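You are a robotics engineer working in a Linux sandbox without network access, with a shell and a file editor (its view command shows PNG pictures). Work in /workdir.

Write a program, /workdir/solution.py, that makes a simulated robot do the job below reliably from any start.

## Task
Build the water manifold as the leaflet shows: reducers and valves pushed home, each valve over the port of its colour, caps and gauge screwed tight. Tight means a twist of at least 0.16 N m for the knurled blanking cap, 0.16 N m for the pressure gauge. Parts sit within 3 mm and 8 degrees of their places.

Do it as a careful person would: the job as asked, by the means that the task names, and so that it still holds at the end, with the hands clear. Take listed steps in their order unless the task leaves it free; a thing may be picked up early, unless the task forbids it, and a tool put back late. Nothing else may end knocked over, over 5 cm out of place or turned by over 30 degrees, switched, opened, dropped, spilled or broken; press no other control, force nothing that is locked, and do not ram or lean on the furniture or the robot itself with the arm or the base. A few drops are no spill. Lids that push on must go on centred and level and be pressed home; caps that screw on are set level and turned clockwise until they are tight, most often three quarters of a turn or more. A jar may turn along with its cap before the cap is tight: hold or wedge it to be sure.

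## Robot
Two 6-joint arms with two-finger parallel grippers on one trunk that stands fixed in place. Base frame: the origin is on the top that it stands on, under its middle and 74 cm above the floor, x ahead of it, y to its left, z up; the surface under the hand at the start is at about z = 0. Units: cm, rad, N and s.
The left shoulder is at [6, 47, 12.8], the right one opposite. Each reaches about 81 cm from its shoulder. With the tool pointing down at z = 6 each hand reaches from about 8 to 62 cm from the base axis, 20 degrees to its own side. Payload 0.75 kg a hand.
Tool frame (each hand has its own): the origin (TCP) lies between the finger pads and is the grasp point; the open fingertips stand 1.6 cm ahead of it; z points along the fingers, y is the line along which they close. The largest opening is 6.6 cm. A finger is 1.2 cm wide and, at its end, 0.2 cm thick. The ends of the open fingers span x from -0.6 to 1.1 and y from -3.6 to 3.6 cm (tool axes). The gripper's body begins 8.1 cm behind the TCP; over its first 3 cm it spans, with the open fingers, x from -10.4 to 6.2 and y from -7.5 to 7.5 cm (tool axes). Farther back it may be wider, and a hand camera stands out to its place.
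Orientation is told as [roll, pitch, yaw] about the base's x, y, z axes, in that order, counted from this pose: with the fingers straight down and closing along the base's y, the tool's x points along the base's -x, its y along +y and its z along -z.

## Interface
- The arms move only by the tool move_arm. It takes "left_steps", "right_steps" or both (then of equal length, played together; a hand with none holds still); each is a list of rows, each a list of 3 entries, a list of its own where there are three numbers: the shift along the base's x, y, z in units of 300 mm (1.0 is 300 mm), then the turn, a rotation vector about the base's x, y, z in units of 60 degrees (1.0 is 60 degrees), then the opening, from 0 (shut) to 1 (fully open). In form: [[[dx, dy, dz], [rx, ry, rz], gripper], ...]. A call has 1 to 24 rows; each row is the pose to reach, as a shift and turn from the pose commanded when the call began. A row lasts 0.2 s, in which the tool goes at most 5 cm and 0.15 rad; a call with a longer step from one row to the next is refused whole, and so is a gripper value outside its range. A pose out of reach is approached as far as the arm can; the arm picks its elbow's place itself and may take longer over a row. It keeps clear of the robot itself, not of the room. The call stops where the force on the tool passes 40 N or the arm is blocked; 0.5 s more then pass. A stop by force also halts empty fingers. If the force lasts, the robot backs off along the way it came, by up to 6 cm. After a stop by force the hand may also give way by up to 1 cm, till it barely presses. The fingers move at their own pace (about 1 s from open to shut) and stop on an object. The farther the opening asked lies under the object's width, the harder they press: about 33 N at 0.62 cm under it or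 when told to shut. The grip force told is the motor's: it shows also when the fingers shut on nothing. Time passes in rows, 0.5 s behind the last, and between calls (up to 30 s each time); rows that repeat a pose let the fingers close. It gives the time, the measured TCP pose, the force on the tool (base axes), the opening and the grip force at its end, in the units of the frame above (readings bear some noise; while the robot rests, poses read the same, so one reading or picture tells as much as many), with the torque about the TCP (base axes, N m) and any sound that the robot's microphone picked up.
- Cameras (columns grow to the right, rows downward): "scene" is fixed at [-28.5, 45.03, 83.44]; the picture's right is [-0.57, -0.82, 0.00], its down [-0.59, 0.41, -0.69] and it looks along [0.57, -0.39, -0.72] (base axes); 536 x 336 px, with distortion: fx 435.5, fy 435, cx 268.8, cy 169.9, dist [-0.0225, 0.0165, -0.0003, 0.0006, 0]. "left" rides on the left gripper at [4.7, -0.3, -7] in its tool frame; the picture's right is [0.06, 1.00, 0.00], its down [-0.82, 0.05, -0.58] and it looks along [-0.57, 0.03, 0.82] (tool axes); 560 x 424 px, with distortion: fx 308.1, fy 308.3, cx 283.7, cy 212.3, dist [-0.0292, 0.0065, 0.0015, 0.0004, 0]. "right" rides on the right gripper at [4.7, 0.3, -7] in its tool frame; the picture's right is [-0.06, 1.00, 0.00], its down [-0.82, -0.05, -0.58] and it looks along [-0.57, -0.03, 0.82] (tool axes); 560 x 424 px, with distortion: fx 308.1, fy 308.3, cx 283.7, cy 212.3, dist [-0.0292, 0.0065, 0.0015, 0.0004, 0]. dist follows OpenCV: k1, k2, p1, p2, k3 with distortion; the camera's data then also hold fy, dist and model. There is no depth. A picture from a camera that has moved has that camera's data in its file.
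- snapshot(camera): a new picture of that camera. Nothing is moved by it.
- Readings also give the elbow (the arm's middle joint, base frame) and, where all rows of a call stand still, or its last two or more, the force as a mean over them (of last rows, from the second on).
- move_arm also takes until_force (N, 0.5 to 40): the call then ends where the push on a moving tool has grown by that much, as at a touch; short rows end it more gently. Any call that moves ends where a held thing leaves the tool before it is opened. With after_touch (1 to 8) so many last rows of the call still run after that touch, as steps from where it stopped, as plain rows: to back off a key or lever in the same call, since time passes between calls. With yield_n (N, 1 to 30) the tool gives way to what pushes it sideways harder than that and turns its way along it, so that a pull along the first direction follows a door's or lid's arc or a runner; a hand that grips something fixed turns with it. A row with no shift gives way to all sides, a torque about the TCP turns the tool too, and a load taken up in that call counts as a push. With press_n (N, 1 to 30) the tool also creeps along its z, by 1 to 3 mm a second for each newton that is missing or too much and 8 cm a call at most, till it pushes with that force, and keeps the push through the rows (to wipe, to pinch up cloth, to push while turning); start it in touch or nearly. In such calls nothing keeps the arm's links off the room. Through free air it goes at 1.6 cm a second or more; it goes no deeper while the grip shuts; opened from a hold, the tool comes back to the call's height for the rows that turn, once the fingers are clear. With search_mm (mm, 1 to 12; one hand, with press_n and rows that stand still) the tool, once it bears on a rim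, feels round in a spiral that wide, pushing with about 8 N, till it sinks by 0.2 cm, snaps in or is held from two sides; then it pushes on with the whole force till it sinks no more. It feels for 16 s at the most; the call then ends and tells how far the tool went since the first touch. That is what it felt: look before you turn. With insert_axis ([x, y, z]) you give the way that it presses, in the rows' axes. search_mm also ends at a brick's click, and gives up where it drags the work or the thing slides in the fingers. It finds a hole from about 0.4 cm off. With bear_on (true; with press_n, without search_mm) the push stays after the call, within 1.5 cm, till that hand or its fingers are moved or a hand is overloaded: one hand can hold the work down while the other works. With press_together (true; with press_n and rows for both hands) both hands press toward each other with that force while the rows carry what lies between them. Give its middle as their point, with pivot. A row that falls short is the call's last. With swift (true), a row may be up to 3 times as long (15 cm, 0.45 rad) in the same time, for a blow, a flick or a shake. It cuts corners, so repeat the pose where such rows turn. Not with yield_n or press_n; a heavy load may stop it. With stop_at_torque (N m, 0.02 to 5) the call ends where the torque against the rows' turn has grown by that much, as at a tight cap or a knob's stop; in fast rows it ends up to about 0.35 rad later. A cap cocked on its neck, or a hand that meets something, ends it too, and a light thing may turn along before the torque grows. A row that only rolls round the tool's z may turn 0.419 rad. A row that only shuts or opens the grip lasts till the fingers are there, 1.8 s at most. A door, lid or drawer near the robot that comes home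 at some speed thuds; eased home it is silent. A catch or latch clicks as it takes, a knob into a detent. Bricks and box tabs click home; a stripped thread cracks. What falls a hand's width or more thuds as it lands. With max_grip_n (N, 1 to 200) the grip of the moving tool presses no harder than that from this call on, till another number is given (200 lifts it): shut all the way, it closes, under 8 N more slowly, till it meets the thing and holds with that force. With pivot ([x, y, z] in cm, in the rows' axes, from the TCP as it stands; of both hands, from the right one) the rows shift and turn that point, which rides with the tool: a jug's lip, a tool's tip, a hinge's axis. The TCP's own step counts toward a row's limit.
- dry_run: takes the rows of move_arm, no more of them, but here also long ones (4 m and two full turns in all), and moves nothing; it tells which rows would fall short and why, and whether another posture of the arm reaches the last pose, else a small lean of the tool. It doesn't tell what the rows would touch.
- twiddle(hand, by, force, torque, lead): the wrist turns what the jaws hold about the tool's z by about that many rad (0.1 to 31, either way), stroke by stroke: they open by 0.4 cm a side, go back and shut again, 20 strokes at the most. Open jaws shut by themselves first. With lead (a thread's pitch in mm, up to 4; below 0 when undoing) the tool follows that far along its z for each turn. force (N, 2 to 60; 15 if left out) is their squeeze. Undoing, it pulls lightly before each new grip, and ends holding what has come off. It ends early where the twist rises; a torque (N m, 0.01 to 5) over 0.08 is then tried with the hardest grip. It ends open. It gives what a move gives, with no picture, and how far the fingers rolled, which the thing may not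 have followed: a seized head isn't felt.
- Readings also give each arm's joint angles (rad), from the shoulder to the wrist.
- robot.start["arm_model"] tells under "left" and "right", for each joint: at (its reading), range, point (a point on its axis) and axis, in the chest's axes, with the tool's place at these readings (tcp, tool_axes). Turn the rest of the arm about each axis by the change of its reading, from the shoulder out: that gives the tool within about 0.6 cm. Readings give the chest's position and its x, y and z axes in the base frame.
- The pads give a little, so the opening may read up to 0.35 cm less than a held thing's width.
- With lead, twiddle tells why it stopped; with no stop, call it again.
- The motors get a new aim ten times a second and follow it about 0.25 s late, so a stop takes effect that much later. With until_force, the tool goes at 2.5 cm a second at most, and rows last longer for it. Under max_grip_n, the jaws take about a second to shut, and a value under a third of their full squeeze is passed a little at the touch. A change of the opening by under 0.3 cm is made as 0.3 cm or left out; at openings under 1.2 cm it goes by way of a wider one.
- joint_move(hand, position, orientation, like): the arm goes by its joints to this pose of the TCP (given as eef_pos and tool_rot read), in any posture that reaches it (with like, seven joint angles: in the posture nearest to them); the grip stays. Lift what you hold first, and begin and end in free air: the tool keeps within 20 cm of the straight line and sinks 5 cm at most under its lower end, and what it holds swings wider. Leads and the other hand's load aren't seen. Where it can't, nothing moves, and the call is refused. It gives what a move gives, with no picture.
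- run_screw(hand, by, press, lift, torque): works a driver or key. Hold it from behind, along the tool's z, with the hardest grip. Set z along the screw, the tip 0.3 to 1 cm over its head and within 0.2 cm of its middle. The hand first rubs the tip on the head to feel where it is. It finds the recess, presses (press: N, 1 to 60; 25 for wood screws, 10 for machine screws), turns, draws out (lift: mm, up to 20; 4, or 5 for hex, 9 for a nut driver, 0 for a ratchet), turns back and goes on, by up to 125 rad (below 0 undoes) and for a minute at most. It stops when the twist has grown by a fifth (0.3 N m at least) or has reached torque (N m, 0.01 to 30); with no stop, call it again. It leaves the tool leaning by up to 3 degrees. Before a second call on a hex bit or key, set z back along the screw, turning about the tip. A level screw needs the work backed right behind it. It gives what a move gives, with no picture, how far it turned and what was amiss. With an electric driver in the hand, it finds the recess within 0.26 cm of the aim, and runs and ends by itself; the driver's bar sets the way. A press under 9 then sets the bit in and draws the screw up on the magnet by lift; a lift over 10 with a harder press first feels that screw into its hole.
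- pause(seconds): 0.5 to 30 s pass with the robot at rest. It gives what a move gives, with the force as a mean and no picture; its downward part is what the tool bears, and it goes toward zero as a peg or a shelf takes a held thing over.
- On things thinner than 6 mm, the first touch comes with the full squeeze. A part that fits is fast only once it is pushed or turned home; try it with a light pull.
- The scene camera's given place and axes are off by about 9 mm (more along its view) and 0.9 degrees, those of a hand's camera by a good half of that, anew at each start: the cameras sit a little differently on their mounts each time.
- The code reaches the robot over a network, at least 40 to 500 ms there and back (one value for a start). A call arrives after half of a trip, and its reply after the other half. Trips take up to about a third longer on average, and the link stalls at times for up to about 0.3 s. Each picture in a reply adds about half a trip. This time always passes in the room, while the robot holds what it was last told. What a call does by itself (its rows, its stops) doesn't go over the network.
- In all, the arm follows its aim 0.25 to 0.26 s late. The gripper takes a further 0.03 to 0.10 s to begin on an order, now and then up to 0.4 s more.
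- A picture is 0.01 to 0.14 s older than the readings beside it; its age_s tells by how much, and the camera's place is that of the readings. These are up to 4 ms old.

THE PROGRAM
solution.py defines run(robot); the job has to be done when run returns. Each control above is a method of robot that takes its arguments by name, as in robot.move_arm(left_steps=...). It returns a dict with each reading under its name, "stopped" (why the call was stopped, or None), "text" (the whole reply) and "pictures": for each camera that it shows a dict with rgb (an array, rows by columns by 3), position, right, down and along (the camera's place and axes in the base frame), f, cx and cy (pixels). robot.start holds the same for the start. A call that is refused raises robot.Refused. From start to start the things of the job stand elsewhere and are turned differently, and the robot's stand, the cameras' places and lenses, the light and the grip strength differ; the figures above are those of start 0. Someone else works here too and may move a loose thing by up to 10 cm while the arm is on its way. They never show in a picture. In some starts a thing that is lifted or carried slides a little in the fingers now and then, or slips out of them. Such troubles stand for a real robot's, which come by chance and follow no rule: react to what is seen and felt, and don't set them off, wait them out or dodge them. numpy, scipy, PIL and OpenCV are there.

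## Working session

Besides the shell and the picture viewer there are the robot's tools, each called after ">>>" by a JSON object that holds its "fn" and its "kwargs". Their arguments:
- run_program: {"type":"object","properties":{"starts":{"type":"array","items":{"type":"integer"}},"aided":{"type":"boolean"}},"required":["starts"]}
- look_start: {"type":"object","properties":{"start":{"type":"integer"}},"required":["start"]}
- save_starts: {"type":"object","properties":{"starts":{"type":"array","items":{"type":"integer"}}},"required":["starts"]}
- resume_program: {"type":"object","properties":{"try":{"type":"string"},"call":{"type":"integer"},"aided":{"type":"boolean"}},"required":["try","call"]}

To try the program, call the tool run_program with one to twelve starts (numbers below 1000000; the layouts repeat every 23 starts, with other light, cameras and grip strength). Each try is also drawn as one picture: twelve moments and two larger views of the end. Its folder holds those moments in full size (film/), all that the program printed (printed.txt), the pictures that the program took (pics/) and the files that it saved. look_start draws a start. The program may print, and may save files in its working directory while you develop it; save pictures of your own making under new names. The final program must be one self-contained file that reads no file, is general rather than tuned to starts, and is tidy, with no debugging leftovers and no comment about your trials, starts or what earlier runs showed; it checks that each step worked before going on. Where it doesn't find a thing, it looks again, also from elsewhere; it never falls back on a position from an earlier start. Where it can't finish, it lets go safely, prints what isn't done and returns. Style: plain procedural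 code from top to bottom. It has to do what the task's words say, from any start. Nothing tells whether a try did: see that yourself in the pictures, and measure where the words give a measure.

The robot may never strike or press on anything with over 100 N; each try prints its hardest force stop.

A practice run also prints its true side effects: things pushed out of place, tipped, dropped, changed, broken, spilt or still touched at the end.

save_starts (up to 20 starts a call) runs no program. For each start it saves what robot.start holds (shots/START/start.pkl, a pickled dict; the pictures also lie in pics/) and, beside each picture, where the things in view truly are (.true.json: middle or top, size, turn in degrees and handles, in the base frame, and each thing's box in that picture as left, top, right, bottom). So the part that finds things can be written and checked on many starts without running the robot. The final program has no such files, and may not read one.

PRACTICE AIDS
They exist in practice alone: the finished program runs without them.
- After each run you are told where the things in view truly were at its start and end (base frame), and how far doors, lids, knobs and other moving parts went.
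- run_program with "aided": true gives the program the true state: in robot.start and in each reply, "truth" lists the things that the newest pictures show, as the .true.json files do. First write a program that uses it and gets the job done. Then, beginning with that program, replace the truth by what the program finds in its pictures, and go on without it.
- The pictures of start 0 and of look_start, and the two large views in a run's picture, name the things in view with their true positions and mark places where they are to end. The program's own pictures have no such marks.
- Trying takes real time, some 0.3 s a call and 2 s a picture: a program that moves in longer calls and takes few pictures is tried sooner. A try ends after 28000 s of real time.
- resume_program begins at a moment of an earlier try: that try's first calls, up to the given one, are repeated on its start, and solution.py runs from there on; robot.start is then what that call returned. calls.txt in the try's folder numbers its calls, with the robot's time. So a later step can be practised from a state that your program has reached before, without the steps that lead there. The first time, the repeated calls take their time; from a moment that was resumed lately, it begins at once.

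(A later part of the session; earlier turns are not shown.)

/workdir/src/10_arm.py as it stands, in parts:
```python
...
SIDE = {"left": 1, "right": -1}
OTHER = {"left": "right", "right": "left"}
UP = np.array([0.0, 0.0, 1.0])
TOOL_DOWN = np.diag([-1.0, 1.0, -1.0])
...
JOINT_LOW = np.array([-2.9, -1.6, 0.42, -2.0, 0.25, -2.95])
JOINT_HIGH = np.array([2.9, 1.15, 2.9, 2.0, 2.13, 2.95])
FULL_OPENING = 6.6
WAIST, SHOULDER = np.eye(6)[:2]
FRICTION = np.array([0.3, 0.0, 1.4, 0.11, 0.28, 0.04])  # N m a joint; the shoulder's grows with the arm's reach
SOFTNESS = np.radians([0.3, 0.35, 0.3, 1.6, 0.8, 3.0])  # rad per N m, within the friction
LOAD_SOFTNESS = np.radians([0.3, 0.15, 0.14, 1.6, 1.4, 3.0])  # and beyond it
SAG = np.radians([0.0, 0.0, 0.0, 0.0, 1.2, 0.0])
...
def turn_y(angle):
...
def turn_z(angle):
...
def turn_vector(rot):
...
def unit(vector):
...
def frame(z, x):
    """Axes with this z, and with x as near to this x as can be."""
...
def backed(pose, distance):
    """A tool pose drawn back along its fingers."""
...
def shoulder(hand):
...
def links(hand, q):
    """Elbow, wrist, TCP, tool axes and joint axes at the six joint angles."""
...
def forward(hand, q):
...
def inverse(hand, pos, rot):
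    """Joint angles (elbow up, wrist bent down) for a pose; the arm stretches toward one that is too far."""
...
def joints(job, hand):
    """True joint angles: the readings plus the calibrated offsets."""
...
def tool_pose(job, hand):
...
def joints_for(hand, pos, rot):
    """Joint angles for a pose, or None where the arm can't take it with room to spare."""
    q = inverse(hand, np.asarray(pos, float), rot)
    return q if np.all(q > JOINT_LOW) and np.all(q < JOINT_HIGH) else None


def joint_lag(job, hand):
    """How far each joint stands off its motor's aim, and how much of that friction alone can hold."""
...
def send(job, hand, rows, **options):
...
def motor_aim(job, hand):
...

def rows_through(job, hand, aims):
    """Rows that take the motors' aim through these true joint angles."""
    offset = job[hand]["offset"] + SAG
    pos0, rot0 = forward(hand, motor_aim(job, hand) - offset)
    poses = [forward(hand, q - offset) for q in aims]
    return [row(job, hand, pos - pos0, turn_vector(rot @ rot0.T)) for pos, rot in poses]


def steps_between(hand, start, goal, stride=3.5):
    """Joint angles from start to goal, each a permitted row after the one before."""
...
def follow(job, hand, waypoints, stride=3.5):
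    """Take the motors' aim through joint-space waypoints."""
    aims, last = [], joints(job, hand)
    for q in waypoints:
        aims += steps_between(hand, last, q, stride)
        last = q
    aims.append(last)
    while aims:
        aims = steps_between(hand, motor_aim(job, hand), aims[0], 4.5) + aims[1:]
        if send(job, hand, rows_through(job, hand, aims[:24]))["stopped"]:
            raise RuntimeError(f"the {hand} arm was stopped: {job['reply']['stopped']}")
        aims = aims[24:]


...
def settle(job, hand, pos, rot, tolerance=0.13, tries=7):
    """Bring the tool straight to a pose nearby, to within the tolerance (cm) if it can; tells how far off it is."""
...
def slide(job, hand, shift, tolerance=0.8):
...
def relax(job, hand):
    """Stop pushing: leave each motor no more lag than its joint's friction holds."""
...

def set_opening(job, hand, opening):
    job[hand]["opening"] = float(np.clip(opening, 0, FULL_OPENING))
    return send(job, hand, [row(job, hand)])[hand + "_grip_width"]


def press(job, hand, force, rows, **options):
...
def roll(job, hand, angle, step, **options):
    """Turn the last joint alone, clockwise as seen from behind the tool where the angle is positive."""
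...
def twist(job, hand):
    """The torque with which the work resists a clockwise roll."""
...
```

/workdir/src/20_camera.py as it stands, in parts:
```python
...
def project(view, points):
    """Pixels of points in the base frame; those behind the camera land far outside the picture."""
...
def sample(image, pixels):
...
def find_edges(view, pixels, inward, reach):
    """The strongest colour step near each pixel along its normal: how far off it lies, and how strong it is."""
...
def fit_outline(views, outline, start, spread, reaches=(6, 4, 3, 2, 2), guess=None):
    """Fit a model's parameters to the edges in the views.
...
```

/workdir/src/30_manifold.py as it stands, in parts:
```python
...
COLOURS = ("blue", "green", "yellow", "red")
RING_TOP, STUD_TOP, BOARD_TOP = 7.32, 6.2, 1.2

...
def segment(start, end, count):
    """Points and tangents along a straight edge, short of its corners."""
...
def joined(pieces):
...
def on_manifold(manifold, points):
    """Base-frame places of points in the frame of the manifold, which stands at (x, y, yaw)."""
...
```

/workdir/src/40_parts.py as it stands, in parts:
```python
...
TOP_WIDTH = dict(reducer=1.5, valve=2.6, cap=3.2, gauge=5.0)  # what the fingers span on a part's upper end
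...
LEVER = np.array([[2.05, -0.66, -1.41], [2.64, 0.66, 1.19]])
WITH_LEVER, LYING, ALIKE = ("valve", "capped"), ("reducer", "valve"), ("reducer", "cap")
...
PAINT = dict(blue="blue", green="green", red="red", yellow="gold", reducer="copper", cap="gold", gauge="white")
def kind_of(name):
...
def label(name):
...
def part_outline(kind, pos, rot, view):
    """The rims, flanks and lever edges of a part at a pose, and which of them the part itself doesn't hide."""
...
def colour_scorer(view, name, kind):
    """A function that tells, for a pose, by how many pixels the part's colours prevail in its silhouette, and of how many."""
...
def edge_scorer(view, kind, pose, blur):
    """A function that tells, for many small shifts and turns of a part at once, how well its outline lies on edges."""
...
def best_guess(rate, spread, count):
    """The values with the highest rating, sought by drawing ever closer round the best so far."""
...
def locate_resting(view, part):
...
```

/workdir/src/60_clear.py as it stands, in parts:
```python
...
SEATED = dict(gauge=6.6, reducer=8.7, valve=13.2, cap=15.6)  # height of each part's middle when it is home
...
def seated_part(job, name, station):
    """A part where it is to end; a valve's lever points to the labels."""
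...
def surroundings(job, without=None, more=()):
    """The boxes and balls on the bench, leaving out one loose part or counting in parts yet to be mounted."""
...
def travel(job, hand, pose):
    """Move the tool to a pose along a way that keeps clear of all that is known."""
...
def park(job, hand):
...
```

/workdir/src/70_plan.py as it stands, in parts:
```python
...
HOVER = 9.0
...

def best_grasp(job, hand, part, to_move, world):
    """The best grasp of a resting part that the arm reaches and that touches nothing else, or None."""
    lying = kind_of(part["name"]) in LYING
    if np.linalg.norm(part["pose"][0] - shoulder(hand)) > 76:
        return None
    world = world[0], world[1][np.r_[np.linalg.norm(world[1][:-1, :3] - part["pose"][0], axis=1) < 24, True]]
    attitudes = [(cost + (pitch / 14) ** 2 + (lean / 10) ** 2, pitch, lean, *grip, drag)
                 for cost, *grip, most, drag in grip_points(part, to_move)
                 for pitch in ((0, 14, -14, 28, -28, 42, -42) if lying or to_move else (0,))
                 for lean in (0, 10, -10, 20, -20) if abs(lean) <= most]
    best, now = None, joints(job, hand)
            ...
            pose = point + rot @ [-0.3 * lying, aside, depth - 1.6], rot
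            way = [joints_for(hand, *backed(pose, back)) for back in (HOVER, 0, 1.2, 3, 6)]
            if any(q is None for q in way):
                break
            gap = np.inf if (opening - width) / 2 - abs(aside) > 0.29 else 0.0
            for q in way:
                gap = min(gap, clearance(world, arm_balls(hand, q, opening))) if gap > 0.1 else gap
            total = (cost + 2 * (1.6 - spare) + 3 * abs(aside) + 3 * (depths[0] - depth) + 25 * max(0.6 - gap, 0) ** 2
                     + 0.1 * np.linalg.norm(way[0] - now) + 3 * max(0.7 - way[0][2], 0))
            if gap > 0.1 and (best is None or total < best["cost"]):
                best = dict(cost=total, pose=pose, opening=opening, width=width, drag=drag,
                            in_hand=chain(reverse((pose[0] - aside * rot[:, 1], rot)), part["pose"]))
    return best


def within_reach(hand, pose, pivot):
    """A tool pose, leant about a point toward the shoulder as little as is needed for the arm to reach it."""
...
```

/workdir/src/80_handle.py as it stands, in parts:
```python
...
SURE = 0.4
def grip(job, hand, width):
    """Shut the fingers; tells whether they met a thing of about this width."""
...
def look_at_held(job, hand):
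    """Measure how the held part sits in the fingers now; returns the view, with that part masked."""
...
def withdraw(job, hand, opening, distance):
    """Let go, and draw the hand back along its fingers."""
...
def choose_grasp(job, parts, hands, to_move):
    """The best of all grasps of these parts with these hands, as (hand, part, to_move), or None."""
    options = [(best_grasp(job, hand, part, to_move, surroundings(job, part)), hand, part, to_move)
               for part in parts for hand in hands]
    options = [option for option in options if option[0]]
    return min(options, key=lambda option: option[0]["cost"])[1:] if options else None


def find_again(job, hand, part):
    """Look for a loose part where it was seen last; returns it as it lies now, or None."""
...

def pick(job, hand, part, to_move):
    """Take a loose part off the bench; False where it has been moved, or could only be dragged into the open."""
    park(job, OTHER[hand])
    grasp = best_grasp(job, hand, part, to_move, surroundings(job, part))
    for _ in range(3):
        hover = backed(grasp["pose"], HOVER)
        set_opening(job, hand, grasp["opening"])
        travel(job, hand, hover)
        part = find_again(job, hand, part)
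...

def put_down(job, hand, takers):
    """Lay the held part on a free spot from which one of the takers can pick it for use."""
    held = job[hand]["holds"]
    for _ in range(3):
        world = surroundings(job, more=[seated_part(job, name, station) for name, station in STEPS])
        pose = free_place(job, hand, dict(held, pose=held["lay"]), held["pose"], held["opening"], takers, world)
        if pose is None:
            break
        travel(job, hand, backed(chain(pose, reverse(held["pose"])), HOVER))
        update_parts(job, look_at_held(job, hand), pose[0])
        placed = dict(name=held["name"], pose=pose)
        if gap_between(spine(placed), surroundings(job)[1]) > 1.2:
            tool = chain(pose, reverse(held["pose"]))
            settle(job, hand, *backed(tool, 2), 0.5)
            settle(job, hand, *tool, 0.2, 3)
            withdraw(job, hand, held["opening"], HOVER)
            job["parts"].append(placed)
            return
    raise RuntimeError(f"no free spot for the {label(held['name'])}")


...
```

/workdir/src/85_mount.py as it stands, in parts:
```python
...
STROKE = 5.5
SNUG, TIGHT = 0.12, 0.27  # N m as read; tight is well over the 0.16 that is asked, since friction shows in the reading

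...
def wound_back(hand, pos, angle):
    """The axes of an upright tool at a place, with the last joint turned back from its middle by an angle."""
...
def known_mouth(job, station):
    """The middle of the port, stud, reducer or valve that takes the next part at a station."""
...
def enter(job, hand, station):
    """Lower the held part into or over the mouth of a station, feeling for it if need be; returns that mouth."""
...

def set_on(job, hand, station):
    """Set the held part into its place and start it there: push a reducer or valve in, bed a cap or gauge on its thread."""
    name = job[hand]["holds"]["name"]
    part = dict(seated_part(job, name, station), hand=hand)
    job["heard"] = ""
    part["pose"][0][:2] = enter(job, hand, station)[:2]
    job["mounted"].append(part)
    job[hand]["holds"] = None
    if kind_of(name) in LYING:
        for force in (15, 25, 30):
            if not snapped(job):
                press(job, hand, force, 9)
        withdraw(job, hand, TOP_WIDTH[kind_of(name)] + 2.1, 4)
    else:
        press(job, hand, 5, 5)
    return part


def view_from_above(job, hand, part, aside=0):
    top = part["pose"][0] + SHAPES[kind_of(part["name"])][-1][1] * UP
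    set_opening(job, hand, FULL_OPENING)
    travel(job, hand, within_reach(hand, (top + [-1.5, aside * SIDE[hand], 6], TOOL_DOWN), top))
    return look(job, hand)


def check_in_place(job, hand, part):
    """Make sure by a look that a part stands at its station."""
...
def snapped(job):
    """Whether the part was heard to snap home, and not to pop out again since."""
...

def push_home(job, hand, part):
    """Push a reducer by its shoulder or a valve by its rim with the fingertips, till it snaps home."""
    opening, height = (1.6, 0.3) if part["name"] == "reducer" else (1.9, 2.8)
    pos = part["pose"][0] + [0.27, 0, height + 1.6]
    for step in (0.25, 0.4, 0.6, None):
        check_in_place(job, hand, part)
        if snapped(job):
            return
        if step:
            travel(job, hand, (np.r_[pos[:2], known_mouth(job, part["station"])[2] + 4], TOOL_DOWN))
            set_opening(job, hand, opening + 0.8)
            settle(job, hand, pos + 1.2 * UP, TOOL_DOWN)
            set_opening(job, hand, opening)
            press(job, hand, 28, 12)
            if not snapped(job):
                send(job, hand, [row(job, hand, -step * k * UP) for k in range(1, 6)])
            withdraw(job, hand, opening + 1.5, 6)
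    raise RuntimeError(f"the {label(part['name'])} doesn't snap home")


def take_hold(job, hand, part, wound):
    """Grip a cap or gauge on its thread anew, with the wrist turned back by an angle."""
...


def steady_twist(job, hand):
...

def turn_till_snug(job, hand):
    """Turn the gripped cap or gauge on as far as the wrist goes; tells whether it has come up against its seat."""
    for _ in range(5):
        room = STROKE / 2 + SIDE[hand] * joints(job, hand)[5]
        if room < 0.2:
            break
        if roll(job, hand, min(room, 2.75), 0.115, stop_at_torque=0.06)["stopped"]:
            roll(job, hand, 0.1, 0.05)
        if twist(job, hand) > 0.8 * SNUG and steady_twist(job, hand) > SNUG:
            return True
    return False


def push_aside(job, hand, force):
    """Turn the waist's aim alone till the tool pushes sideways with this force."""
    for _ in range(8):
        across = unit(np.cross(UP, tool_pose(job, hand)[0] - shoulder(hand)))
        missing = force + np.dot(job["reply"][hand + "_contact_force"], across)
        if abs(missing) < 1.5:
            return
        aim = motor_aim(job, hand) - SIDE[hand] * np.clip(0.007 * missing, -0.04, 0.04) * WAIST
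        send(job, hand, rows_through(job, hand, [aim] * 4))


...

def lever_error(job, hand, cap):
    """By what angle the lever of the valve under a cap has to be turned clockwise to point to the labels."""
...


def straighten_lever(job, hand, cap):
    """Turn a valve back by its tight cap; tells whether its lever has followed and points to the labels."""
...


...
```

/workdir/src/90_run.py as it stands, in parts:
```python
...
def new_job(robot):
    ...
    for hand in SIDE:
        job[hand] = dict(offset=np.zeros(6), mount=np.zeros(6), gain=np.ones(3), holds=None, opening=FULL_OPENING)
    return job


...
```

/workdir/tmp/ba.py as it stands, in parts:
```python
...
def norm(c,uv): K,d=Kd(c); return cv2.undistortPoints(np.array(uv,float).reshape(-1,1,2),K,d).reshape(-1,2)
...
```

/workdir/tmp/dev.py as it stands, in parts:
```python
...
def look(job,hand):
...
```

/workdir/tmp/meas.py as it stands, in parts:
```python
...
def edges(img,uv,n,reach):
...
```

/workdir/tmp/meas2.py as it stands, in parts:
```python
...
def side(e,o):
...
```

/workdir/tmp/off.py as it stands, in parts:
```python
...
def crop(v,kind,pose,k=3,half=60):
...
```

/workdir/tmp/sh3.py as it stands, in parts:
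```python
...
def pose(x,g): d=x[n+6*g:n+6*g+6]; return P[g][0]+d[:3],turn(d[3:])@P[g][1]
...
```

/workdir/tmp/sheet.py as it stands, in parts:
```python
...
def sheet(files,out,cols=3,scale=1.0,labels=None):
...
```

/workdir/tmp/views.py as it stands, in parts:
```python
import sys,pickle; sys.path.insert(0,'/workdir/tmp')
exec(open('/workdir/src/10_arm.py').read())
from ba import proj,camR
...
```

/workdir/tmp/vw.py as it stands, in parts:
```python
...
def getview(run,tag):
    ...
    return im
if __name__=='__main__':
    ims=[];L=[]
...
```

```bash
cd /workdir
python - <<'E'
import re
p='/workdir/src/85_mount.py'; s=open(p).read()
a=s.index('def lever_error'); b=s.index('def straighten_lever')
s=s[:a]+'''def lever_angle(view, cap):
    """The pose of a capped valve in a view from above, and how sure that is; its lever may point anywhere."""
    name, pos = cap["station"], np.r_[cap["pose"][0][:2], SEATED["valve"]]
    spread = np.array([0.3, 0.3, 0.3])
    shift = best_guess(lambda tries, edges=edge_scorer(view, "cap", (pos + 2.4 * UP, np.eye(3)), 1.5): edges(tries, 0 * tries), spread, 600)
    shift = fit_outline([view], lambda values, view: part_outline("cap", pos + 2.4 * UP + values, np.eye(3), view),
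                        np.zeros(3), spread, (3, 2, 2), shift)[0]
    colours = colour_scorer(view, name, "capped")
    yaws = np.radians(np.arange(0, 360, 4))
    ratings = [colours(pos + shift, turn_z(yaw))[0] for yaw in yaws]
    return shift, yaws, ratings


'''+s[a:]
open(p,'w').write(s)
E
cat > tmp/lv.py <<'E'
from vw import *
ims=[];L=[]
for t in (338,342,357,373,390,394,407,425):
    v=getview('038_start11',t); cap=dict(station='green',pose=(np.array([22.7,1.27,15.6]),np.eye(3)))
    t0=time.time(); sh,yaws,r=lever_angle(v,cap); T=[x for x in v['truth'] if 'green valve' in x['name']][0]; C=min([x for x in v['truth'] if 'blanking' in x['name']],key=lambda x:np.linalg.norm(np.array(x['centre'])-cap['pose'][0]))
    y=yaws[np.argmax(r)]; print(t,sh.round(2),C['centre'],round((np.degrees(y)+90+180)%360-180),T['yaw'],np.round(np.percentile(r,[10,50,85,100])),round(time.time()-t0,2))
    ims.append(crop(v,'capped',(cap['pose'][0]-2.4*UP+sh,turn_z(y)),2.5,70)); L.append(str(t))
sheet(ims,'a.png',4,1,L)
E
cd tmp && python lv.py
```

```text
338 [ 0.01 -0.09 -0.19] [23.0, 0.9, 15.7] -98 -97.0 [3691. 3772. 3834. 4387.] 0.22
342 [-0.02 -0.09 -0.1 ] [23.0, 0.9, 15.7] -98 -97.0 [4242. 4340. 4485. 5040.] 0.19
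357 [-0.02 -0.05 -0.18] [23.0, 0.9, 15.7] -114 -110.0 [3895. 3974. 4049. 4609.] 0.27
373 [ 0.03 -0.   -0.24] [23.0, 1.0, 15.6] -158 -159.0 [3629. 3798. 3889. 4343.] 0.2
390 [-0.1  -0.05 -0.15] [22.9, 0.9, 15.7] 122 119.0 [3527. 3705. 3793. 4213.] 0.2
394 [-0.15 -0.04 -0.11] [22.9, 0.9, 15.7] 118 119.0 [4299. 4430. 4532. 5135.] 0.27
407 [-0.08  0.04  0.21] [22.9, 1.0, 16.1] 34 35.0 [3767. 3944. 4060. 4582.] 0.26
425 [0.01 0.13 0.23] [23.0, 1.0, 16.2] -74 -73.0 [3946. 4026. 4114. 4741.] 0.26
```

View /workdir/tmp/a.png

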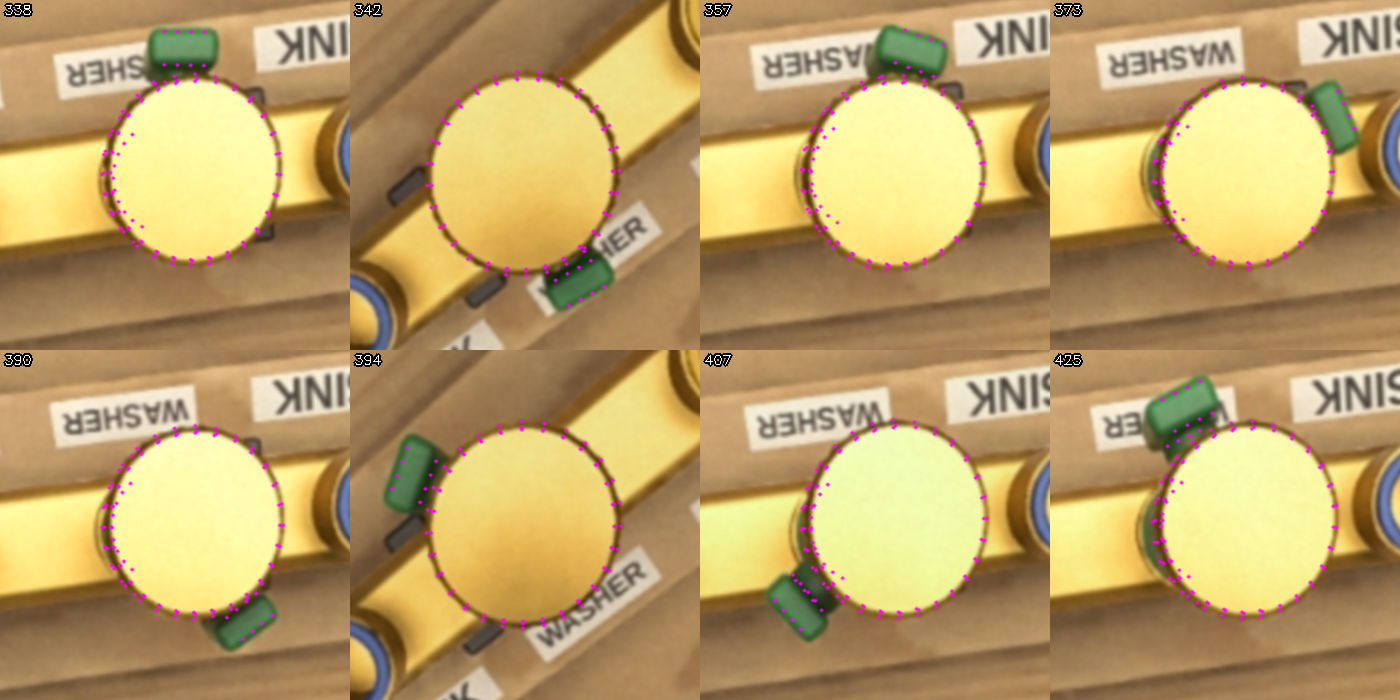

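```bash
cd /workdir && cp src/85_mount.py tmp/85_old.txt && python - <<'E'
p='/workdir/src/10_arm.py'; s=open(p).read()
s=s.replace("WAIST, SHOULDER = np.eye(6)[:2]","SHOULDER, ROLL = np.eye(6)[[1, 5]]")
s=s.replace("LOAD_SOFTNESS = np.radians([0.3, 0.15, 0.14, 1.6, 1.4, 3.0])","LOAD_SOFTNESS = np.radians([0.85, 0.22, 0.16, 0.9, 1.3, 6.0])")
s=s.replace('''    q = inverse(hand, np.asarray(pos, float), rot)
    return q if np.all(q > JOINT_LOW) and np.all(q < JOINT_HIGH) else None
''','''    q, body = inverse(hand, np.asarray(pos, float), rot), pos - 8.4 * rot[:, 2]
    near_mount = np.linalg.norm(body - np.r_[shoulder(hand)[:2], np.clip(body[2], 0, 5.6)]) < 19.3
    return q if np.all(q > JOINT_LOW) and np.all(q < JOINT_HIGH) and not near_mount else None
''')
s=s.replace('''def rows_through(job, hand, aims):
    """Rows that take the motors' aim through these true joint angles."""
    offset = job[hand]["offset"] + SAG
    pos0, rot0 = forward(hand, motor_aim(job, hand) - offset)
''','''def rows_through(job, hand, start, aims):
    """Rows that take the motors' aim from start through these true joint angles."""
    offset = job[hand]["offset"] + SAG
    pos0, rot0 = forward(hand, start - offset)
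''')
s=s.replace('''        aims = steps_between(hand, motor_aim(job, hand), aims[0], 4.5) + aims[1:]
        if send(job, hand, rows_through(job, hand, aims[:24]))["stopped"]:''','''        start = motor_aim(job, hand)
        aims = steps_between(hand, start, aims[0], 4.5) + aims[1:]
        if send(job, hand, rows_through(job, hand, start, aims[:24]))["stopped"]:''')
s=s.replace('''def set_opening(''','''def pushing(job, hand, q, force, rolled=0.0):
    """The motors' aim at which a tool that is held at these joint angles pushes with this force, rolled clockwise."""
    elbow, wrist, pos, _, axes = links(hand, q)
    torque = np.cross(axes, (pos - [shoulder(hand), shoulder(hand), elbow, wrist, wrist, wrist]) / 100) @ force
    return q + LOAD_SOFTNESS * torque + joint_lag(job, hand)[1] * np.clip(torque, -1, 1) - SIDE[hand] * rolled * ROLL


def strain(job, hand, aims):
    """Take the motors' aim through these joint angles, a row each, while the work holds the tool; False if stopped."""
    start = motor_aim(job, hand)
    aims = steps_between(hand, start, aims[0], 1.0) + list(aims[1:])
    for first in range(0, len(aims), 24):
        if send(job, hand, rows_through(job, hand, aims[first - 1] if first else start, aims[first:first + 24]))["stopped"]:
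            return False
    return True


def set_opening(''')
open(p,'w').write(s)

p='/workdir/src/85_mount.py'; s=open(p).read()
a=s.index('def set_on'); b=s.index('def view_from_above')
s=s[:a]+'''def work_in(job, hand, home):
    """Push the gripped reducer or valve down till it snaps, turning it to and fro so that it can't jam."""
    pos, rot = tool_pose(job, hand)[0], frame(-UP, tool_pose(job, hand)[1][:, 0])
    for force in (10, 13, 16, 19, 22):
        q = inverse(hand, np.r_[pos[:2], max(tool_pose(job, hand)[0][2] - 0.5, home - 0.6)], rot)
        ramp = [pushing(job, hand, q, -force * share * UP) for share in (0.4, 0.7)]
        wiggle = [pushing(job, hand, q, -force * UP, 0.1 * k) for k in (0, 1, 2, 1, 0, -1, -2, -1, 0, 1, 1, 0, 0)]
        if not strain(job, hand, ramp + wiggle) or snapped(job):
            return


def set_on(job, hand, station):
    """Set the held part into its place and start it there: push a reducer or valve in, bed a cap or gauge on its thread."""
    name, in_hand = job[hand]["holds"]["name"], job[hand]["holds"]["pose"][0]
    part = dict(seated_part(job, name, station), hand=hand)
    job["heard"] = ""
    part["pose"][0][:2] = enter(job, hand, station)[:2]
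    job["mounted"].append(part)
    job[hand]["holds"] = None
    if kind_of(name) in LYING:
        work_in(job, hand, part["pose"][0][2] + in_hand[2])
        withdraw(job, hand, TOP_WIDTH[kind_of(name)] + 2.1, 4)
    else:
        press(job, hand, 5, 5)
    return part


'''+s[b:]
a=s.index('def push_home'); b=s.index('def take_hold')
s=s[:a]+'''def push_home(job, hand, part):
    """Push a reducer by its shoulder or a valve by its rim with the fingertips, till it snaps home."""
    opening, height = (1.6, 0.3) if part["name"] == "reducer" else (1.9, 2.8)
    for force in (24, 28, 32, None):
        check_in_place(job, hand, part)
        if snapped(job):
            return
        if force:
            pos = part["pose"][0] + [0.27, 0, height + 1.6]
            travel(job, hand, (np.r_[pos[:2], known_mouth(job, part["station"])[2] + 4], TOOL_DOWN))
            set_opening(job, hand, opening + 0.8)
            settle(job, hand, pos + 1.6 * UP, TOOL_DOWN)
            set_opening(job, hand, opening)
            q = inverse(hand, pos, TOOL_DOWN)
            strain(job, hand, [pushing(job, hand, q, -force * min(share, 1) * UP) for share in np.arange(0, 1.3, 0.1)])
            withdraw(job, hand, opening + 1.5, 6)
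    raise RuntimeError(f"the {label(part['name'])} doesn't snap home")


'''+s[b:]
a=s.index('def turn_till_snug')
s=s[:a]+'''def wrist_room(job, hand):
    return STROKE / 2 + SIDE[hand] * joints(job, hand)[5]


def turn_till_snug(job, hand, part):
    """Turn the gripped cap or gauge on as far as the wrist goes; tells whether it has come up against its seat.

    A cap is borne down on meanwhile, as a valve that turns along would otherwise ride up on its reducer.
    """
    pos, rot = tool_pose(job, hand)
    q = inverse(hand, pos, frame(-UP, rot[:, 0]))
    for _ in range(5):
        if wrist_room(job, hand) < 0.2:
            break
        if part["name"] == "cap" and job["reply"][hand + "_contact_force"][2] < 0.7 * BEARING:
            strain(job, hand, [pushing(job, hand, np.r_[q[:5], joints(job, hand)[5]], -BEARING * UP)])
        if roll(job, hand, min(wrist_room(job, hand), 2.75), 0.115, stop_at_torque=0.06)["stopped"]:
            roll(job, hand, 0.1, 0.05)
        if twist(job, hand) > 0.8 * SNUG and steady_twist(job, hand) > SNUG:
            return True
    return False


def tighten_gauge(job, hand, gauge):
    """Turn a snug gauge on in small steps; tells whether it has got tight."""
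    take_hold(job, hand, gauge, 0.35)
    for _ in range(14):
        roll(job, hand, 0.04, 0.04)
        if steady_twist(job, hand) > TIGHT:
            withdraw(job, hand, FULL_OPENING, 4)
            check_in_place(job, hand, gauge)
            return True
    return False


def lever_yaw(view, name, pos):
    """Which way the lever of a capped valve points in a view from above, and how plainly it shows there."""
    corners = [[LEVER[j, 0], 1.06 * LEVER[k, 1], LEVER[1, 2]] for j, k in ((0, 0), (0, 1), (1, 1), (1, 0))]
    rim, tangents = joined([segment(corners[k - 1], corners[k], 8) for k in (0, 2, 3)])
    face, paint = (rim + np.mean(corners, 0)) / 2, view["masks"][PAINT[name]].astype(np.float32)
    yaws, ratings = np.radians(np.arange(360)), []
    for yaw in yaws:
        pixels, ahead, inside = (project(view, points @ turn_z(yaw).T + pos) for points in (rim, rim + 0.01 * tangents, face))
        off, strength = find_edges(view, pixels, unit(ahead - pixels)[:, ::-1] * [1, -1], 3)
        ratings.append(sample(paint, inside).mean() * np.mean(np.minimum(strength, 1) / (1 + (off / 3) ** 2)))
    return yaws[np.argmax(ratings)], max(ratings)


def lever_error(job, hand, cap):
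    """By what angle the lever of the valve under a cap has to be turned clockwise to point to the labels."""
    pos, spread = cap["pose"][0], np.full(3, 0.3)
    set_opening(job, hand, FULL_OPENING)
    for wound in (-1.3, 0.0, 1.3):
        rot = wound_back(hand, pos, wound) @ turn_y(np.radians(15))
        travel(job, hand, within_reach(hand, (pos + 16 * UP - rot @ job[hand]["seat"][:3], rot), pos))
        view = look(job, hand)
        edges = edge_scorer(view, "cap", (pos, np.eye(3)), 1.5)
        shift, share, _ = fit_outline([view], lambda values, view: part_outline("cap", pos + values, np.eye(3), view), np.zeros(3),
                                      spread, (3, 2, 2), best_guess(lambda tries: edges(tries, 0 * tries), spread, 600))
        yaw, plainness = lever_yaw(view, cap["station"], pos + shift - (SEATED["cap"] - SEATED["valve"]) * UP)
        if share > SURE and plainness > 0.3:
            return (yaw - job["manifold"][2]) % (2 * np.pi) - np.pi
    raise RuntimeError(f"the capped {label(cap['station'])} isn't seen")


def turn_valve(job, hand, cap, stages):
    """Turn a valve by its seated cap through stages of (push down, push aside, angle); returns the lever's error then."""
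    take_hold(job, hand, cap, stages[-1][2] / 2)
    pos, rot = tool_pose(job, hand)
    q, across = inverse(hand, pos, frame(-UP, rot[:, 0])), unit(np.cross(UP, pos - shoulder(hand)))
    rows = [np.linspace(a, b, int(np.max(abs(np.subtract(b, a)) / [6, 4, 0.07])) + 2)[1:]
            for a, b in zip([(0, 0, 0)] + stages, stages)]
    strain(job, hand, [pushing(job, hand, q, aside * across - down * UP, angle) for down, aside, angle in np.concatenate(rows)])
    withdraw(job, hand, TOP_WIDTH["cap"] + 1.6, 4)
    return lever_error(job, hand, cap)


def tighten_cap(job, hand, cap):
    """Tighten a snug cap, and turn the valve's lever back to the labels; tells whether both have worked.

    The valve turns along with its cap before that is tight, so it is wedged on its reducer by a push from the side.
    A lever that is dragged along shows that the cap is on its seat, and one that follows it back that it holds.
    """
    error = turn_valve(job, hand, cap, [(BEARING, 0, 0), (BEARING, 0, 0.2), (BEARING, WEDGE, 0.2), (BEARING, WEDGE, 0.8),
                                        (BEARING, 0, 0.8)])
    if abs(error) < np.radians(7):
        return False
    for _ in range(4):
        before, angle = error, error + 0.03 * np.sign(error)
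        error = turn_valve(job, hand, cap, [(BEARING, 0, 0), (BEARING, 0, angle), (BEARING, 0, angle), (BEARING, 0, error)])
        if abs(error) < np.radians(4):
            return True
        if abs(error) > 0.6 * abs(before) + np.radians(3):
            break
    return False


def screw_tight(job, hand, part):
    """Run a cap or gauge down its thread, stroke by stroke, and tighten it."""
    name = part["name"]
    tighten = tighten_cap if name == "cap" else tighten_gauge
    for stroke in range(10):
        if job[hand]["opening"] > 0:
            take_hold(job, hand, part, STROKE / 2)
        if (turn_till_snug(job, hand, part) or stroke > 5) and tighten(job, hand, part):
            return
        if job[hand]["opening"] == 0:
            relax(job, hand)
            set_opening(job, hand, TOP_WIDTH[name] + 1.6)
    raise RuntimeError(f"the {name} doesn't get tight")
'''
s=s.replace("SNUG, TIGHT = 0.12, 0.27  # N m as read; tight is well over the 0.16 that is asked, since friction shows in the reading",
"SNUG, TIGHT = 0.12, 0.3  # N m as read; tight is well over the 0.16 that is asked, since friction shows in the reading\nBEARING, WEDGE = 8.0, 15.0  # N down on a cap, and sideways")
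open(p,'w').write(s)
E
cat > tmp/lv.py <<'E'
from vw import *
def lev(v,pos,name):
    spread=np.full(3,.3); edges = edge_scorer(v, "cap", (pos, np.eye(3)), 1.5)
    shift, share, _ = fit_outline([v], lambda values, view: part_outline("cap", pos + values, np.eye(3), view), np.zeros(3), spread, (3, 2, 2), best_guess(lambda tries: edges(tries, 0 * tries), spread, 600))
    return (shift,share)+lever_yaw(v,name,pos+shift-2.4*UP)
if __name__=='__main__':
  for t in (338,342,357,373,390,394,407,425):
    v=getview('038_start11',t); t0=time.time(); sh,share,y,r=lev(v,np.array([22.7,1.27,15.6]),'green'); T=[x for x in v['truth'] if 'green valve' in x['name']][0]
    print(t,sh.round(2),round(share,2),round((np.degrees(y)+90+180)%360-180),T['yaw'],round(r,2),round(time.time()-t0,2))
E
cd tmp && python lv.py
```

```text
338 [ 0.01 -0.09 -0.19] 0.73 -97 -97.0 0.95 0.29
342 [-0.02 -0.09 -0.1 ] 0.84 -98 -97.0 0.96 0.28
357 [-0.02 -0.05 -0.18] 0.72 -111 -110.0 0.93 0.3
373 [ 0.03 -0.   -0.24] 0.68 -158 -159.0 0.95 0.27
390 [-0.1  -0.05 -0.15] 0.78 118 119.0 0.87 0.26
394 [-0.15 -0.04 -0.11] 0.81 119 119.0 0.82 0.31
407 [-0.08  0.04  0.21] 0.7 35 35.0 0.93 0.27
425 [0.01 0.13 0.23] 0.65 -72 -73.0 0.89 0.33
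```

```bash
cd /workdir && python - <<'E'
p='/workdir/src/85_mount.py'; s=open(p).read()
a=s.index('def wrist_room'); b=s.index('def tighten_gauge')
s=s[:a]+'''def turn_till_snug(job, hand):
    """Turn the gripped cap or gauge on as far as the wrist goes; tells whether it has come up against its seat.

    The hand bears down meanwhile, as a valve that turns along with its cap would otherwise ride up on its reducer.
    """
    def bear_down(*angles):
        strain(job, hand, [pushing(job, hand, np.r_[q[:5], joints(job, hand)[5]], -BEARING * UP, angle) for angle in angles])

    pos, rot = tool_pose(job, hand)
    q = inverse(hand, pos, frame(-UP, rot[:, 0]))
    bear_down(0)
    for _ in range(5):
        room = STROKE / 2 + SIDE[hand] * joints(job, hand)[5]
        if room < 0.2:
            break
        if roll(job, hand, min(room, 2.75), 0.115, stop_at_torque=0.06)["stopped"]:
            bear_down(0, 0.05, 0.1)
        if twist(job, hand) > 0.8 * SNUG and steady_twist(job, hand) > SNUG:
            return True
    return False


'''+s[b:]
s=s.replace("turn_till_snug(job, hand, part)","turn_till_snug(job, hand)")
open(p,'w').write(s)

p='/workdir/src/70_plan.py'; s=open(p).read()
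s=s.replace('''                     + 0.1 * np.linalg.norm(way[0] - now) + 3 * max(0.7 - way[0][2], 0))
''','''                     + 0.1 * np.linalg.norm(way[0] - now) + 3 * max(0.7 - way[0][2], 0)
                     + sum(7 * likeness(pose, missed) for missed in job[hand]["missed"]))
''')
s=s.replace('''def best_grasp(job, hand, part, to_move, world):
    """The best grasp of a resting part that the arm reaches and that touches nothing else, or None."""
''','''def likeness(pose, other):
    """From 1 for the same pose down to 0 for one that is far off."""
    return np.exp(-np.sum(((pose[0] - other[0]) / 3) ** 2) - np.sum((turn_vector(pose[1] @ other[1].T) / 0.4) ** 2))


def best_grasp(job, hand, part, to_move, world):
    """The best grasp of a resting part that the arm reaches and that touches nothing else, or None.

    Grasps like those that have just gone wrong count as worse.
    """
''')
open(p,'w').write(s)

p='/workdir/src/80_handle.py'; s=open(p).read()
a=s.index('def pick('); b=s.index('def put_down')
s=s[:a]+'''def take(job, hand, part, to_move, grasp):
    """Take a loose part off the bench, unless it has been moved or can only be dragged into the open."""
    for _ in range(3):
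        hover = backed(grasp["pose"], HOVER)
        set_opening(job, hand, grasp["opening"])
        travel(job, hand, hover)
        part = find_again(job, hand, part)
        grasp = part and best_grasp(job, hand, part, to_move, surroundings(job, part))
        if not grasp:
            return
        if np.linalg.norm(turn_vector(hover[1].T @ grasp["pose"][1])) < 0.2:
            break
    set_opening(job, hand, grasp["opening"])
    settle(job, hand, *backed(grasp["pose"], HOVER), 1.0)
    settle(job, hand, *backed(grasp["pose"], 2.6), 0.3)
    seen, sureness = locate_resting(look(job, hand), part)
    moved = seen[0] - part["pose"][0]
    there = sureness > SURE and np.linalg.norm(moved) < 0.7
    if not (there and settle(job, hand, grasp["pose"][0] + moved, grasp["pose"][1]) < 0.4 and grip(job, hand, grasp["width"])):
        withdraw(job, hand, grasp["opening"], HOVER)
    elif grasp["drag"]:
        away = 3 * unit((part["pose"][0] - on_manifold(job["manifold"], [0, 0, 0])) * [1, 0, 0])
        slide(job, hand, away, 0.4)
        withdraw(job, hand, grasp["opening"], HOVER)
        find_again(job, hand, dict(part, pose=(part["pose"][0] + away, part["pose"][1])))
    else:
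        job["parts"] = [other for other in job["parts"] if other is not part]
        purpose = "move" if to_move else "pass" if kind_of(part["name"]) in LYING else "mount"
        job[hand]["holds"] = dict(name=part["name"], pose=grasp["in_hand"], lay=part["pose"], opening=grasp["opening"], purpose=purpose)
        slide(job, hand, 3 * UP)
        slide(job, hand, -5 * grasp["pose"][1][:, 2], 1.5)
        look_at_held(job, hand)


def pick(job, hand, part, to_move, grasp):
    """Try a grasp, and remember it if it has come to nothing."""
    park(job, OTHER[hand])
    try:
        take(job, hand, part, to_move, grasp)
    finally:
        job[hand]["missed"] = [] if job[hand]["holds"] else job[hand]["missed"] + [grasp["pose"]]


'''+s[b:]
s=s.replace('''    """The best of all grasps of these parts with these hands, as (hand, part, to_move), or None."""
    options = [(best_grasp(job, hand, part, to_move, surroundings(job, part)), hand, part, to_move)
               for part in parts for hand in hands]
    options = [option for option in options if option[0]]
    return min(options, key=lambda option: option[0]["cost"])[1:] if options else None''','''    """The best of all grasps of these parts with these hands, as (hand, part, to_move, grasp), or None."""
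    options = [(hand, part, to_move, best_grasp(job, hand, part, to_move, surroundings(job, part)))
               for part in parts for hand in hands]
    return min([option for option in options if option[3]], key=lambda option: option[3]["cost"], default=None)''')
open(p,'w').write(s)
p='/workdir/src/90_run.py'; s=open(p).read()
s=s.replace("holds=None, opening=FULL_OPENING)","holds=None, opening=FULL_OPENING, missed=[])")
open(p,'w').write(s)
p='/workdir/src/30_manifold.py'; s=open(p).read()
s=s.replace("RING_TOP, STUD_TOP, BOARD_TOP = 7.32, 6.2, 1.2","RING_TOP, STUD_TOP = 7.32, 6.2")
open(p,'w').write(s)
E
cat tmp/p2.py; cat src/50*
```

```text
# dry simulation of the whole plan with ideal motion and perception
from p1 import *
import off
G=off.__dict__
N=[0]
def follow(job,h,w,stride=3.5): setq(job,h,w[-1]); N[0]+=1
def set_opening(job,h,o): job[h]['opening']=min(o,6.6); job['reply'][h+'_grip_width']=min(o,6.6)
def settle(job,h,p,R,*a):
    q=inverse(h,p,R)
    if joints_for(h,p,R) is None and (not a or a[0]<1): print('   limit',h,p,q)
    setq(job,h,q); return 0
def grip(job,h,w): job['reply'][h+'_grip_width']=w; job[h]['opening']=0; return True
def tour(job,h,poses,cam):
    n=0
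    for pose in poses:
        q=joints_for(h,*pose)
        if q is not None and clearance(surroundings(job),present_balls(job,h,q))>1.5: travel(job,h,pose); n+=1
    park(job,h); return n
def press(job,h,*a,**k):
    job['heard']='snap'; p,R=tool_pose(job,h); settle(job,h,p-UP*(1.2 if kind_of(job[h]['holds']['name']) in LYING else .3),R)
G.update(follow=follow,set_opening=set_opening,settle=settle,grip=grip,look=lambda j,h:None,find_again=lambda j,h,p:p,locate_resting=lambda v,p:(p['pose'],1),look_at_held=lambda j,h:None,update_parts=lambda *a:None,relax=lambda *a:None,
  locate=lambda v,n,p,*a:(p,1),seen_mouth=lambda j,v,s:known_mouth(j,s),press=press,roll=lambda *a,**k:dict(stopped=1),steady_twist=lambda *a:1)
_pd=G['put_down']
def put_down(job,h,t): a=job[h]['holds']['lay'][0]; _pd(job,h,t); print('   moved',job['parts'][-1]['name'],a[:2].round(),job['parts'][-1]['pose'][0][:2],h,t)
G['put_down']=put_down
for s in map(int,sys.argv[1:]):
    job=mk(s); t0=time.time(); print(s,job['manifold'].round(1))
    try:
        j0=dict(job,manifold=None,parts=[],scenery=STAND+[UNSEEN_LEAFLET,box([24.5,0,0],[12.5,33,8])])
        o=[tour(j0,h,lookouts(h,LOOKOUT_SHIFTS[0]),0) for h in SIDE]+[tour(job,h,manifold_lookouts(job,h),0) for h in SIDE]
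        clear_the_way(job)
        for n,st in STEPS:
            if not any(p['name']==n for p in job['parts']): job['mounted'].append(seated_part(job,n,st)); continue
            mount(job,n,st)
        for h in SIDE: park(job,h); set_opening(job,h,6.6)
        o+=[tour(job,h,lookouts(h,sh),0) for sh in LOOKOUT_SHIFTS for h in SIDE]
        print('   done',o,'%.0fs'%(time.time()-t0))
    except RuntimeError as e: print('   FAIL',len(job['mounted']),e)


# ---------------------------------------------------------------- finding things

BENCH = (-8.0, 68.0, -60.0, 60.0)


def level_grid(area, cell, height):
    xs, ys = np.arange(area[0], area[1], cell), np.arange(area[2], area[3], cell)
    return np.stack(np.broadcast_arrays(xs[:, None], ys[None], float(height)), -1)


def crosses_box(points, eye, low, high):
    """Whether the line from each point to the eye passes through a box."""
    step = eye - points + 1e-9
    near, far = (low - points) / step, (high - points) / step
    return np.maximum(np.minimum(near, far).max(-1), 0) < np.minimum(np.maximum(near, far).min(-1), 1)


def top_view(job, views, grid):
    """For each colour, the share of the views that show it at each point of a level grid; NaN where none sees it."""
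    names = ("blue", "green", "red", "copper", "gold", "white", "wood")
    total, weight = np.zeros(grid.shape[:2] + (len(names),), np.float32), np.zeros(grid.shape[:2], np.float32)
    centre, axes = np.r_[job["manifold"][:2], 0], turn_z(job["manifold"][2])
    bulk = np.array([2.9, 19, 16.8] if job["mounted"] else [2.2, 19, 7.6])
    for view in views:
        pixels = project(view, grid)
        cells = in_picture(view, pixels)
        points, (columns, rows) = grid[cells], np.rint(pixels[cells]).astype(int).T
        hidden = crosses_box((points - centre) @ axes, (view["eye"] - centre) @ axes, -bulk * [1, 1, 0], bulk)
        sight = view["eye"] - points
        worth = (~hidden & (view["fingers"][rows, columns] == 0)) * sight[:, 2] ** 3 / np.sum(sight**2, 1) ** 2.5
        total[cells] += worth[:, None] * np.stack([view["masks"][name][rows, columns] for name in names], 1)
        weight[cells] += worth * np.where(view["masks"]["dark"][rows, columns], 0.3, 1)
    return {name: total[..., k] / np.where(weight > 0, weight, np.nan) for k, name in enumerate(names)}


def stencils(kind, heading, cell):
    """A resting part seen from above: the cells of its colour, of its white neck, and around it."""
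    reach = int(5.0 / cell)
    x, y = np.mgrid[-reach:reach + 1, -reach:reach + 1] * cell
    along, across = x * np.cos(heading) + y * np.sin(heading), abs(y * np.cos(heading) - x * np.sin(heading))
    if kind in ("cap", "gauge"):
        out = np.hypot(x, y) - (1.6 if kind == "cap" else 2.2)
    else:
        out = np.min([np.maximum(abs(along - (low + high) / 2) - (high - low) / 2, across - radius)
                      for low, high, radius in SHAPES[kind]], 0)
    neck = (kind == "valve") & (along > 1.6)
    return [(mask / max(mask.sum(), 1)).astype(np.float32)
            for mask in ((out < 0) & ~neck, (out < 0) & neck, (out > 0) & (out < 0.7))]


def best_matches(maps, name, cell, count):
    """The places and headings where a part's stencil fits the top view best, as (score, row, column, heading)."""
    kind = kind_of(name)
    own, white = np.nan_to_num(maps[PAINT[name]], nan=0.3), np.nan_to_num(maps["white"], nan=0.3)
    headings = np.radians(np.arange(0, 360, 7.5)) if kind in ("reducer", "valve") else [0.0]
    shapes = [stencils(kind, heading, cell) for heading in headings]
    found, reach = [], len(shapes[0][0]) // 2
    for pixels in blobs(np.nan_to_num(maps[PAINT[name]]) > 0.5, int(1.5 / cell**2)):
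        (left, top), (right, bottom) = np.maximum(pixels.min(0) - reach, 0), pixels.max(0) + reach + 1
        window = np.s_[top:bottom, left:right]
        scores = np.array([cv2.filter2D(own[window], -1, body - neck - around) if kind != "valve" else
                           cv2.filter2D(own[window], -1, 0.8 * body - 0.2 * neck - 0.6 * around)
                           + cv2.filter2D(white[window], -1, 0.45 * neck - 0.4 * around) - 0.2
                           for body, neck, around in shapes])
        for _ in range(count):
            k, i, j = np.unravel_index(scores.argmax(), scores.shape)
            found.append((scores[k, i, j], top + i, left + j, headings[k]))
            scores[:, max(i - reach // 3, 0):i + reach // 3 + 1, max(j - reach // 3, 0):j + reach // 3 + 1] = -1
    return sorted(found, reverse=True)


def spine(part, step=0.5):
    """Balls (x, y, z, radius) that together fill out a part."""
    pos, rot = part["pose"]
    kind = kind_of(part["name"])
    if kind in ("cap", "gauge"):
        low, high, radius = SHAPES[kind][0][0], SHAPES[kind][-1][1], TOP_WIDTH[kind] / 2
        half = (high - low) / 2
        balls = [[*point, 1.15 * half] for point in circle([0, 0, low + half], radius - half, 12)[0]]
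    else:
        balls = [[0, 0, z, radius + 0.05] for low, high, radius in SHAPES[kind]
                 for z in np.arange(low + 0.5 * radius, high - 0.5 * radius + step / 2, step)]
    if kind == "valve":
        balls += [[2.3, y, z, 0.45] for y in (-0.35, 0.35) for z in (-1, -0.35, 0.35, 1)]
    balls = np.array(balls)
    return np.c_[balls[:, :3] @ rot.T + pos, balls[:, 3]]


def gap_between(balls, others):
    return np.min(np.linalg.norm(balls[:, None, :3] - others[:, :3], axis=2) - balls[:, 3:] - others[:, 3])


def find_parts(job, views, area=BENCH, cell=0.2):
    """The loose parts that the views show in an area of the bench, the best matches first."""
    grid = level_grid(area, cell, 1.25)
    low, high = top_view(job, views, grid), top_view(job, views, grid + 1.95 * UP)
    matches = [(score + 0.15 * (name in COLOURS), name, grid[i, j], heading) for name in PAINT
               for score, i, j, heading in best_matches(high if name == "gauge" else low, name, cell,
                                                        2 if name in ("reducer", "cap") else 1) if score > 0.45]

    def share(colour, points):
        values = sample(low[colour], (points[:, 1::-1] - grid[0, 0, 1::-1]) / cell)
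        return np.mean(values[np.isfinite(values)]) if np.isfinite(values).any() else 0.0

    parts = []
    for score, name, place, heading in sorted(matches, key=lambda match: -match[0]):
        part = max((dict(name=name, score=score, pose=resting_pose(kind_of(name), place, heading, side))
                    for side in (1, -1)), key=lambda option: share(PAINT[name], spine(option)[-8:]))
        on_bench = share("wood", circle(place, 4.2, 36)[0]) > 0.4 and box_gap(job["scenery"], np.r_[place, 0][None]) > 0
        if on_bench and all(gap_between(spine(part), spine(other)) > -0.7 for other in parts):
            parts.append(part)
    return parts


def box(centre, half, axes=np.eye(3), rounding=0.0):
    return np.array(centre, float), np.array(half, float), axes, rounding


def box_gap(boxes, balls):
    """The least distance from any of the balls to any of the boxes."""
    centres, halves, axes, roundings = (np.array(column) for column in zip(*boxes))
    out = abs((balls[None, :, :3] - centres[:, None]) @ axes) - halves[:, None]
    distance = np.linalg.norm(np.maximum(out, 0), axis=2) + np.minimum(out.max(2), 0)
    return np.min(distance - roundings[:, None] - balls[:, 3])


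STAND = [box([0, 0, -10], [200, 200, 10.1]), box([0, 0, 0], [0, 0, 90], rounding=2.6), box([0, 0, 2], [0, 0, 3], rounding=4.6),
         *(box(shoulder(hand) * [1, 1, 0], [7, 7, 0], rounding=3.0) for hand in SIDE),
         *(box(shoulder(hand) * [1, 1, 0], [0, 0, 13], rounding=6.5) for hand in SIDE)]
UNSEEN_LEAFLET = box([60.2, 0, 9.6], [10, 36, 15], turn_y(np.radians(24)))


def find_scenery(job, views, cell=0.4):
    """Boxes round the bench, the robot's stand, the leaflet and the carton."""
    boxes = list(STAND)
    grid = level_grid((36, 72, -58, 58), cell, 0)
    maps = [top_view(job, [view], grid) for view in views]
    covered = ~np.any([m["wood"] > 0.5 for m in maps], 0) & np.any([np.isfinite(m["wood"]) for m in maps], 0)
    white, green = (np.any([m[colour] > 0.5 for m in maps], 0) & covered for colour in ("white", "green"))
    offsets = level_grid((-10, 10.1, -24, 24.1), cell, 0)
    fronts = []
    for yaw in np.radians(np.arange(-24, 25, 2)):
        depth, across, _ = np.moveaxis(offsets @ turn_z(yaw), -1, 0)
        strip = np.sign(depth) * (abs(depth) < 2.5) * (abs(across) < 21)
        scores = cv2.filter2D(white.astype(np.float32), -1, strip / np.sum(strip > 0), borderType=cv2.BORDER_CONSTANT)
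        fronts.append((scores.max(), yaw, scores.argmax()))
    score, yaw, index = max(fronts)
    face = turn_z(yaw) @ turn_y(np.radians(24))
    boxes.append(box(grid.reshape(-1, 3)[index] + face @ [10, 0, 15], [10.4, 21.7, 15], face) if score > 0.3 else UNSEEN_LEAFLET)
    for pixels in blobs(cv2.dilate(green.astype(np.uint8), np.ones((3, 3))), 60):
        points = grid[pixels[:, 1], pixels[:, 0]]
        low, high = points.min(0), points.max(0) + [5, 0, 11]
        if np.ptp(points, axis=0).max() > 9:
            boxes.append(box((low + high) / 2, (high - low) / 2))
    return boxes
```

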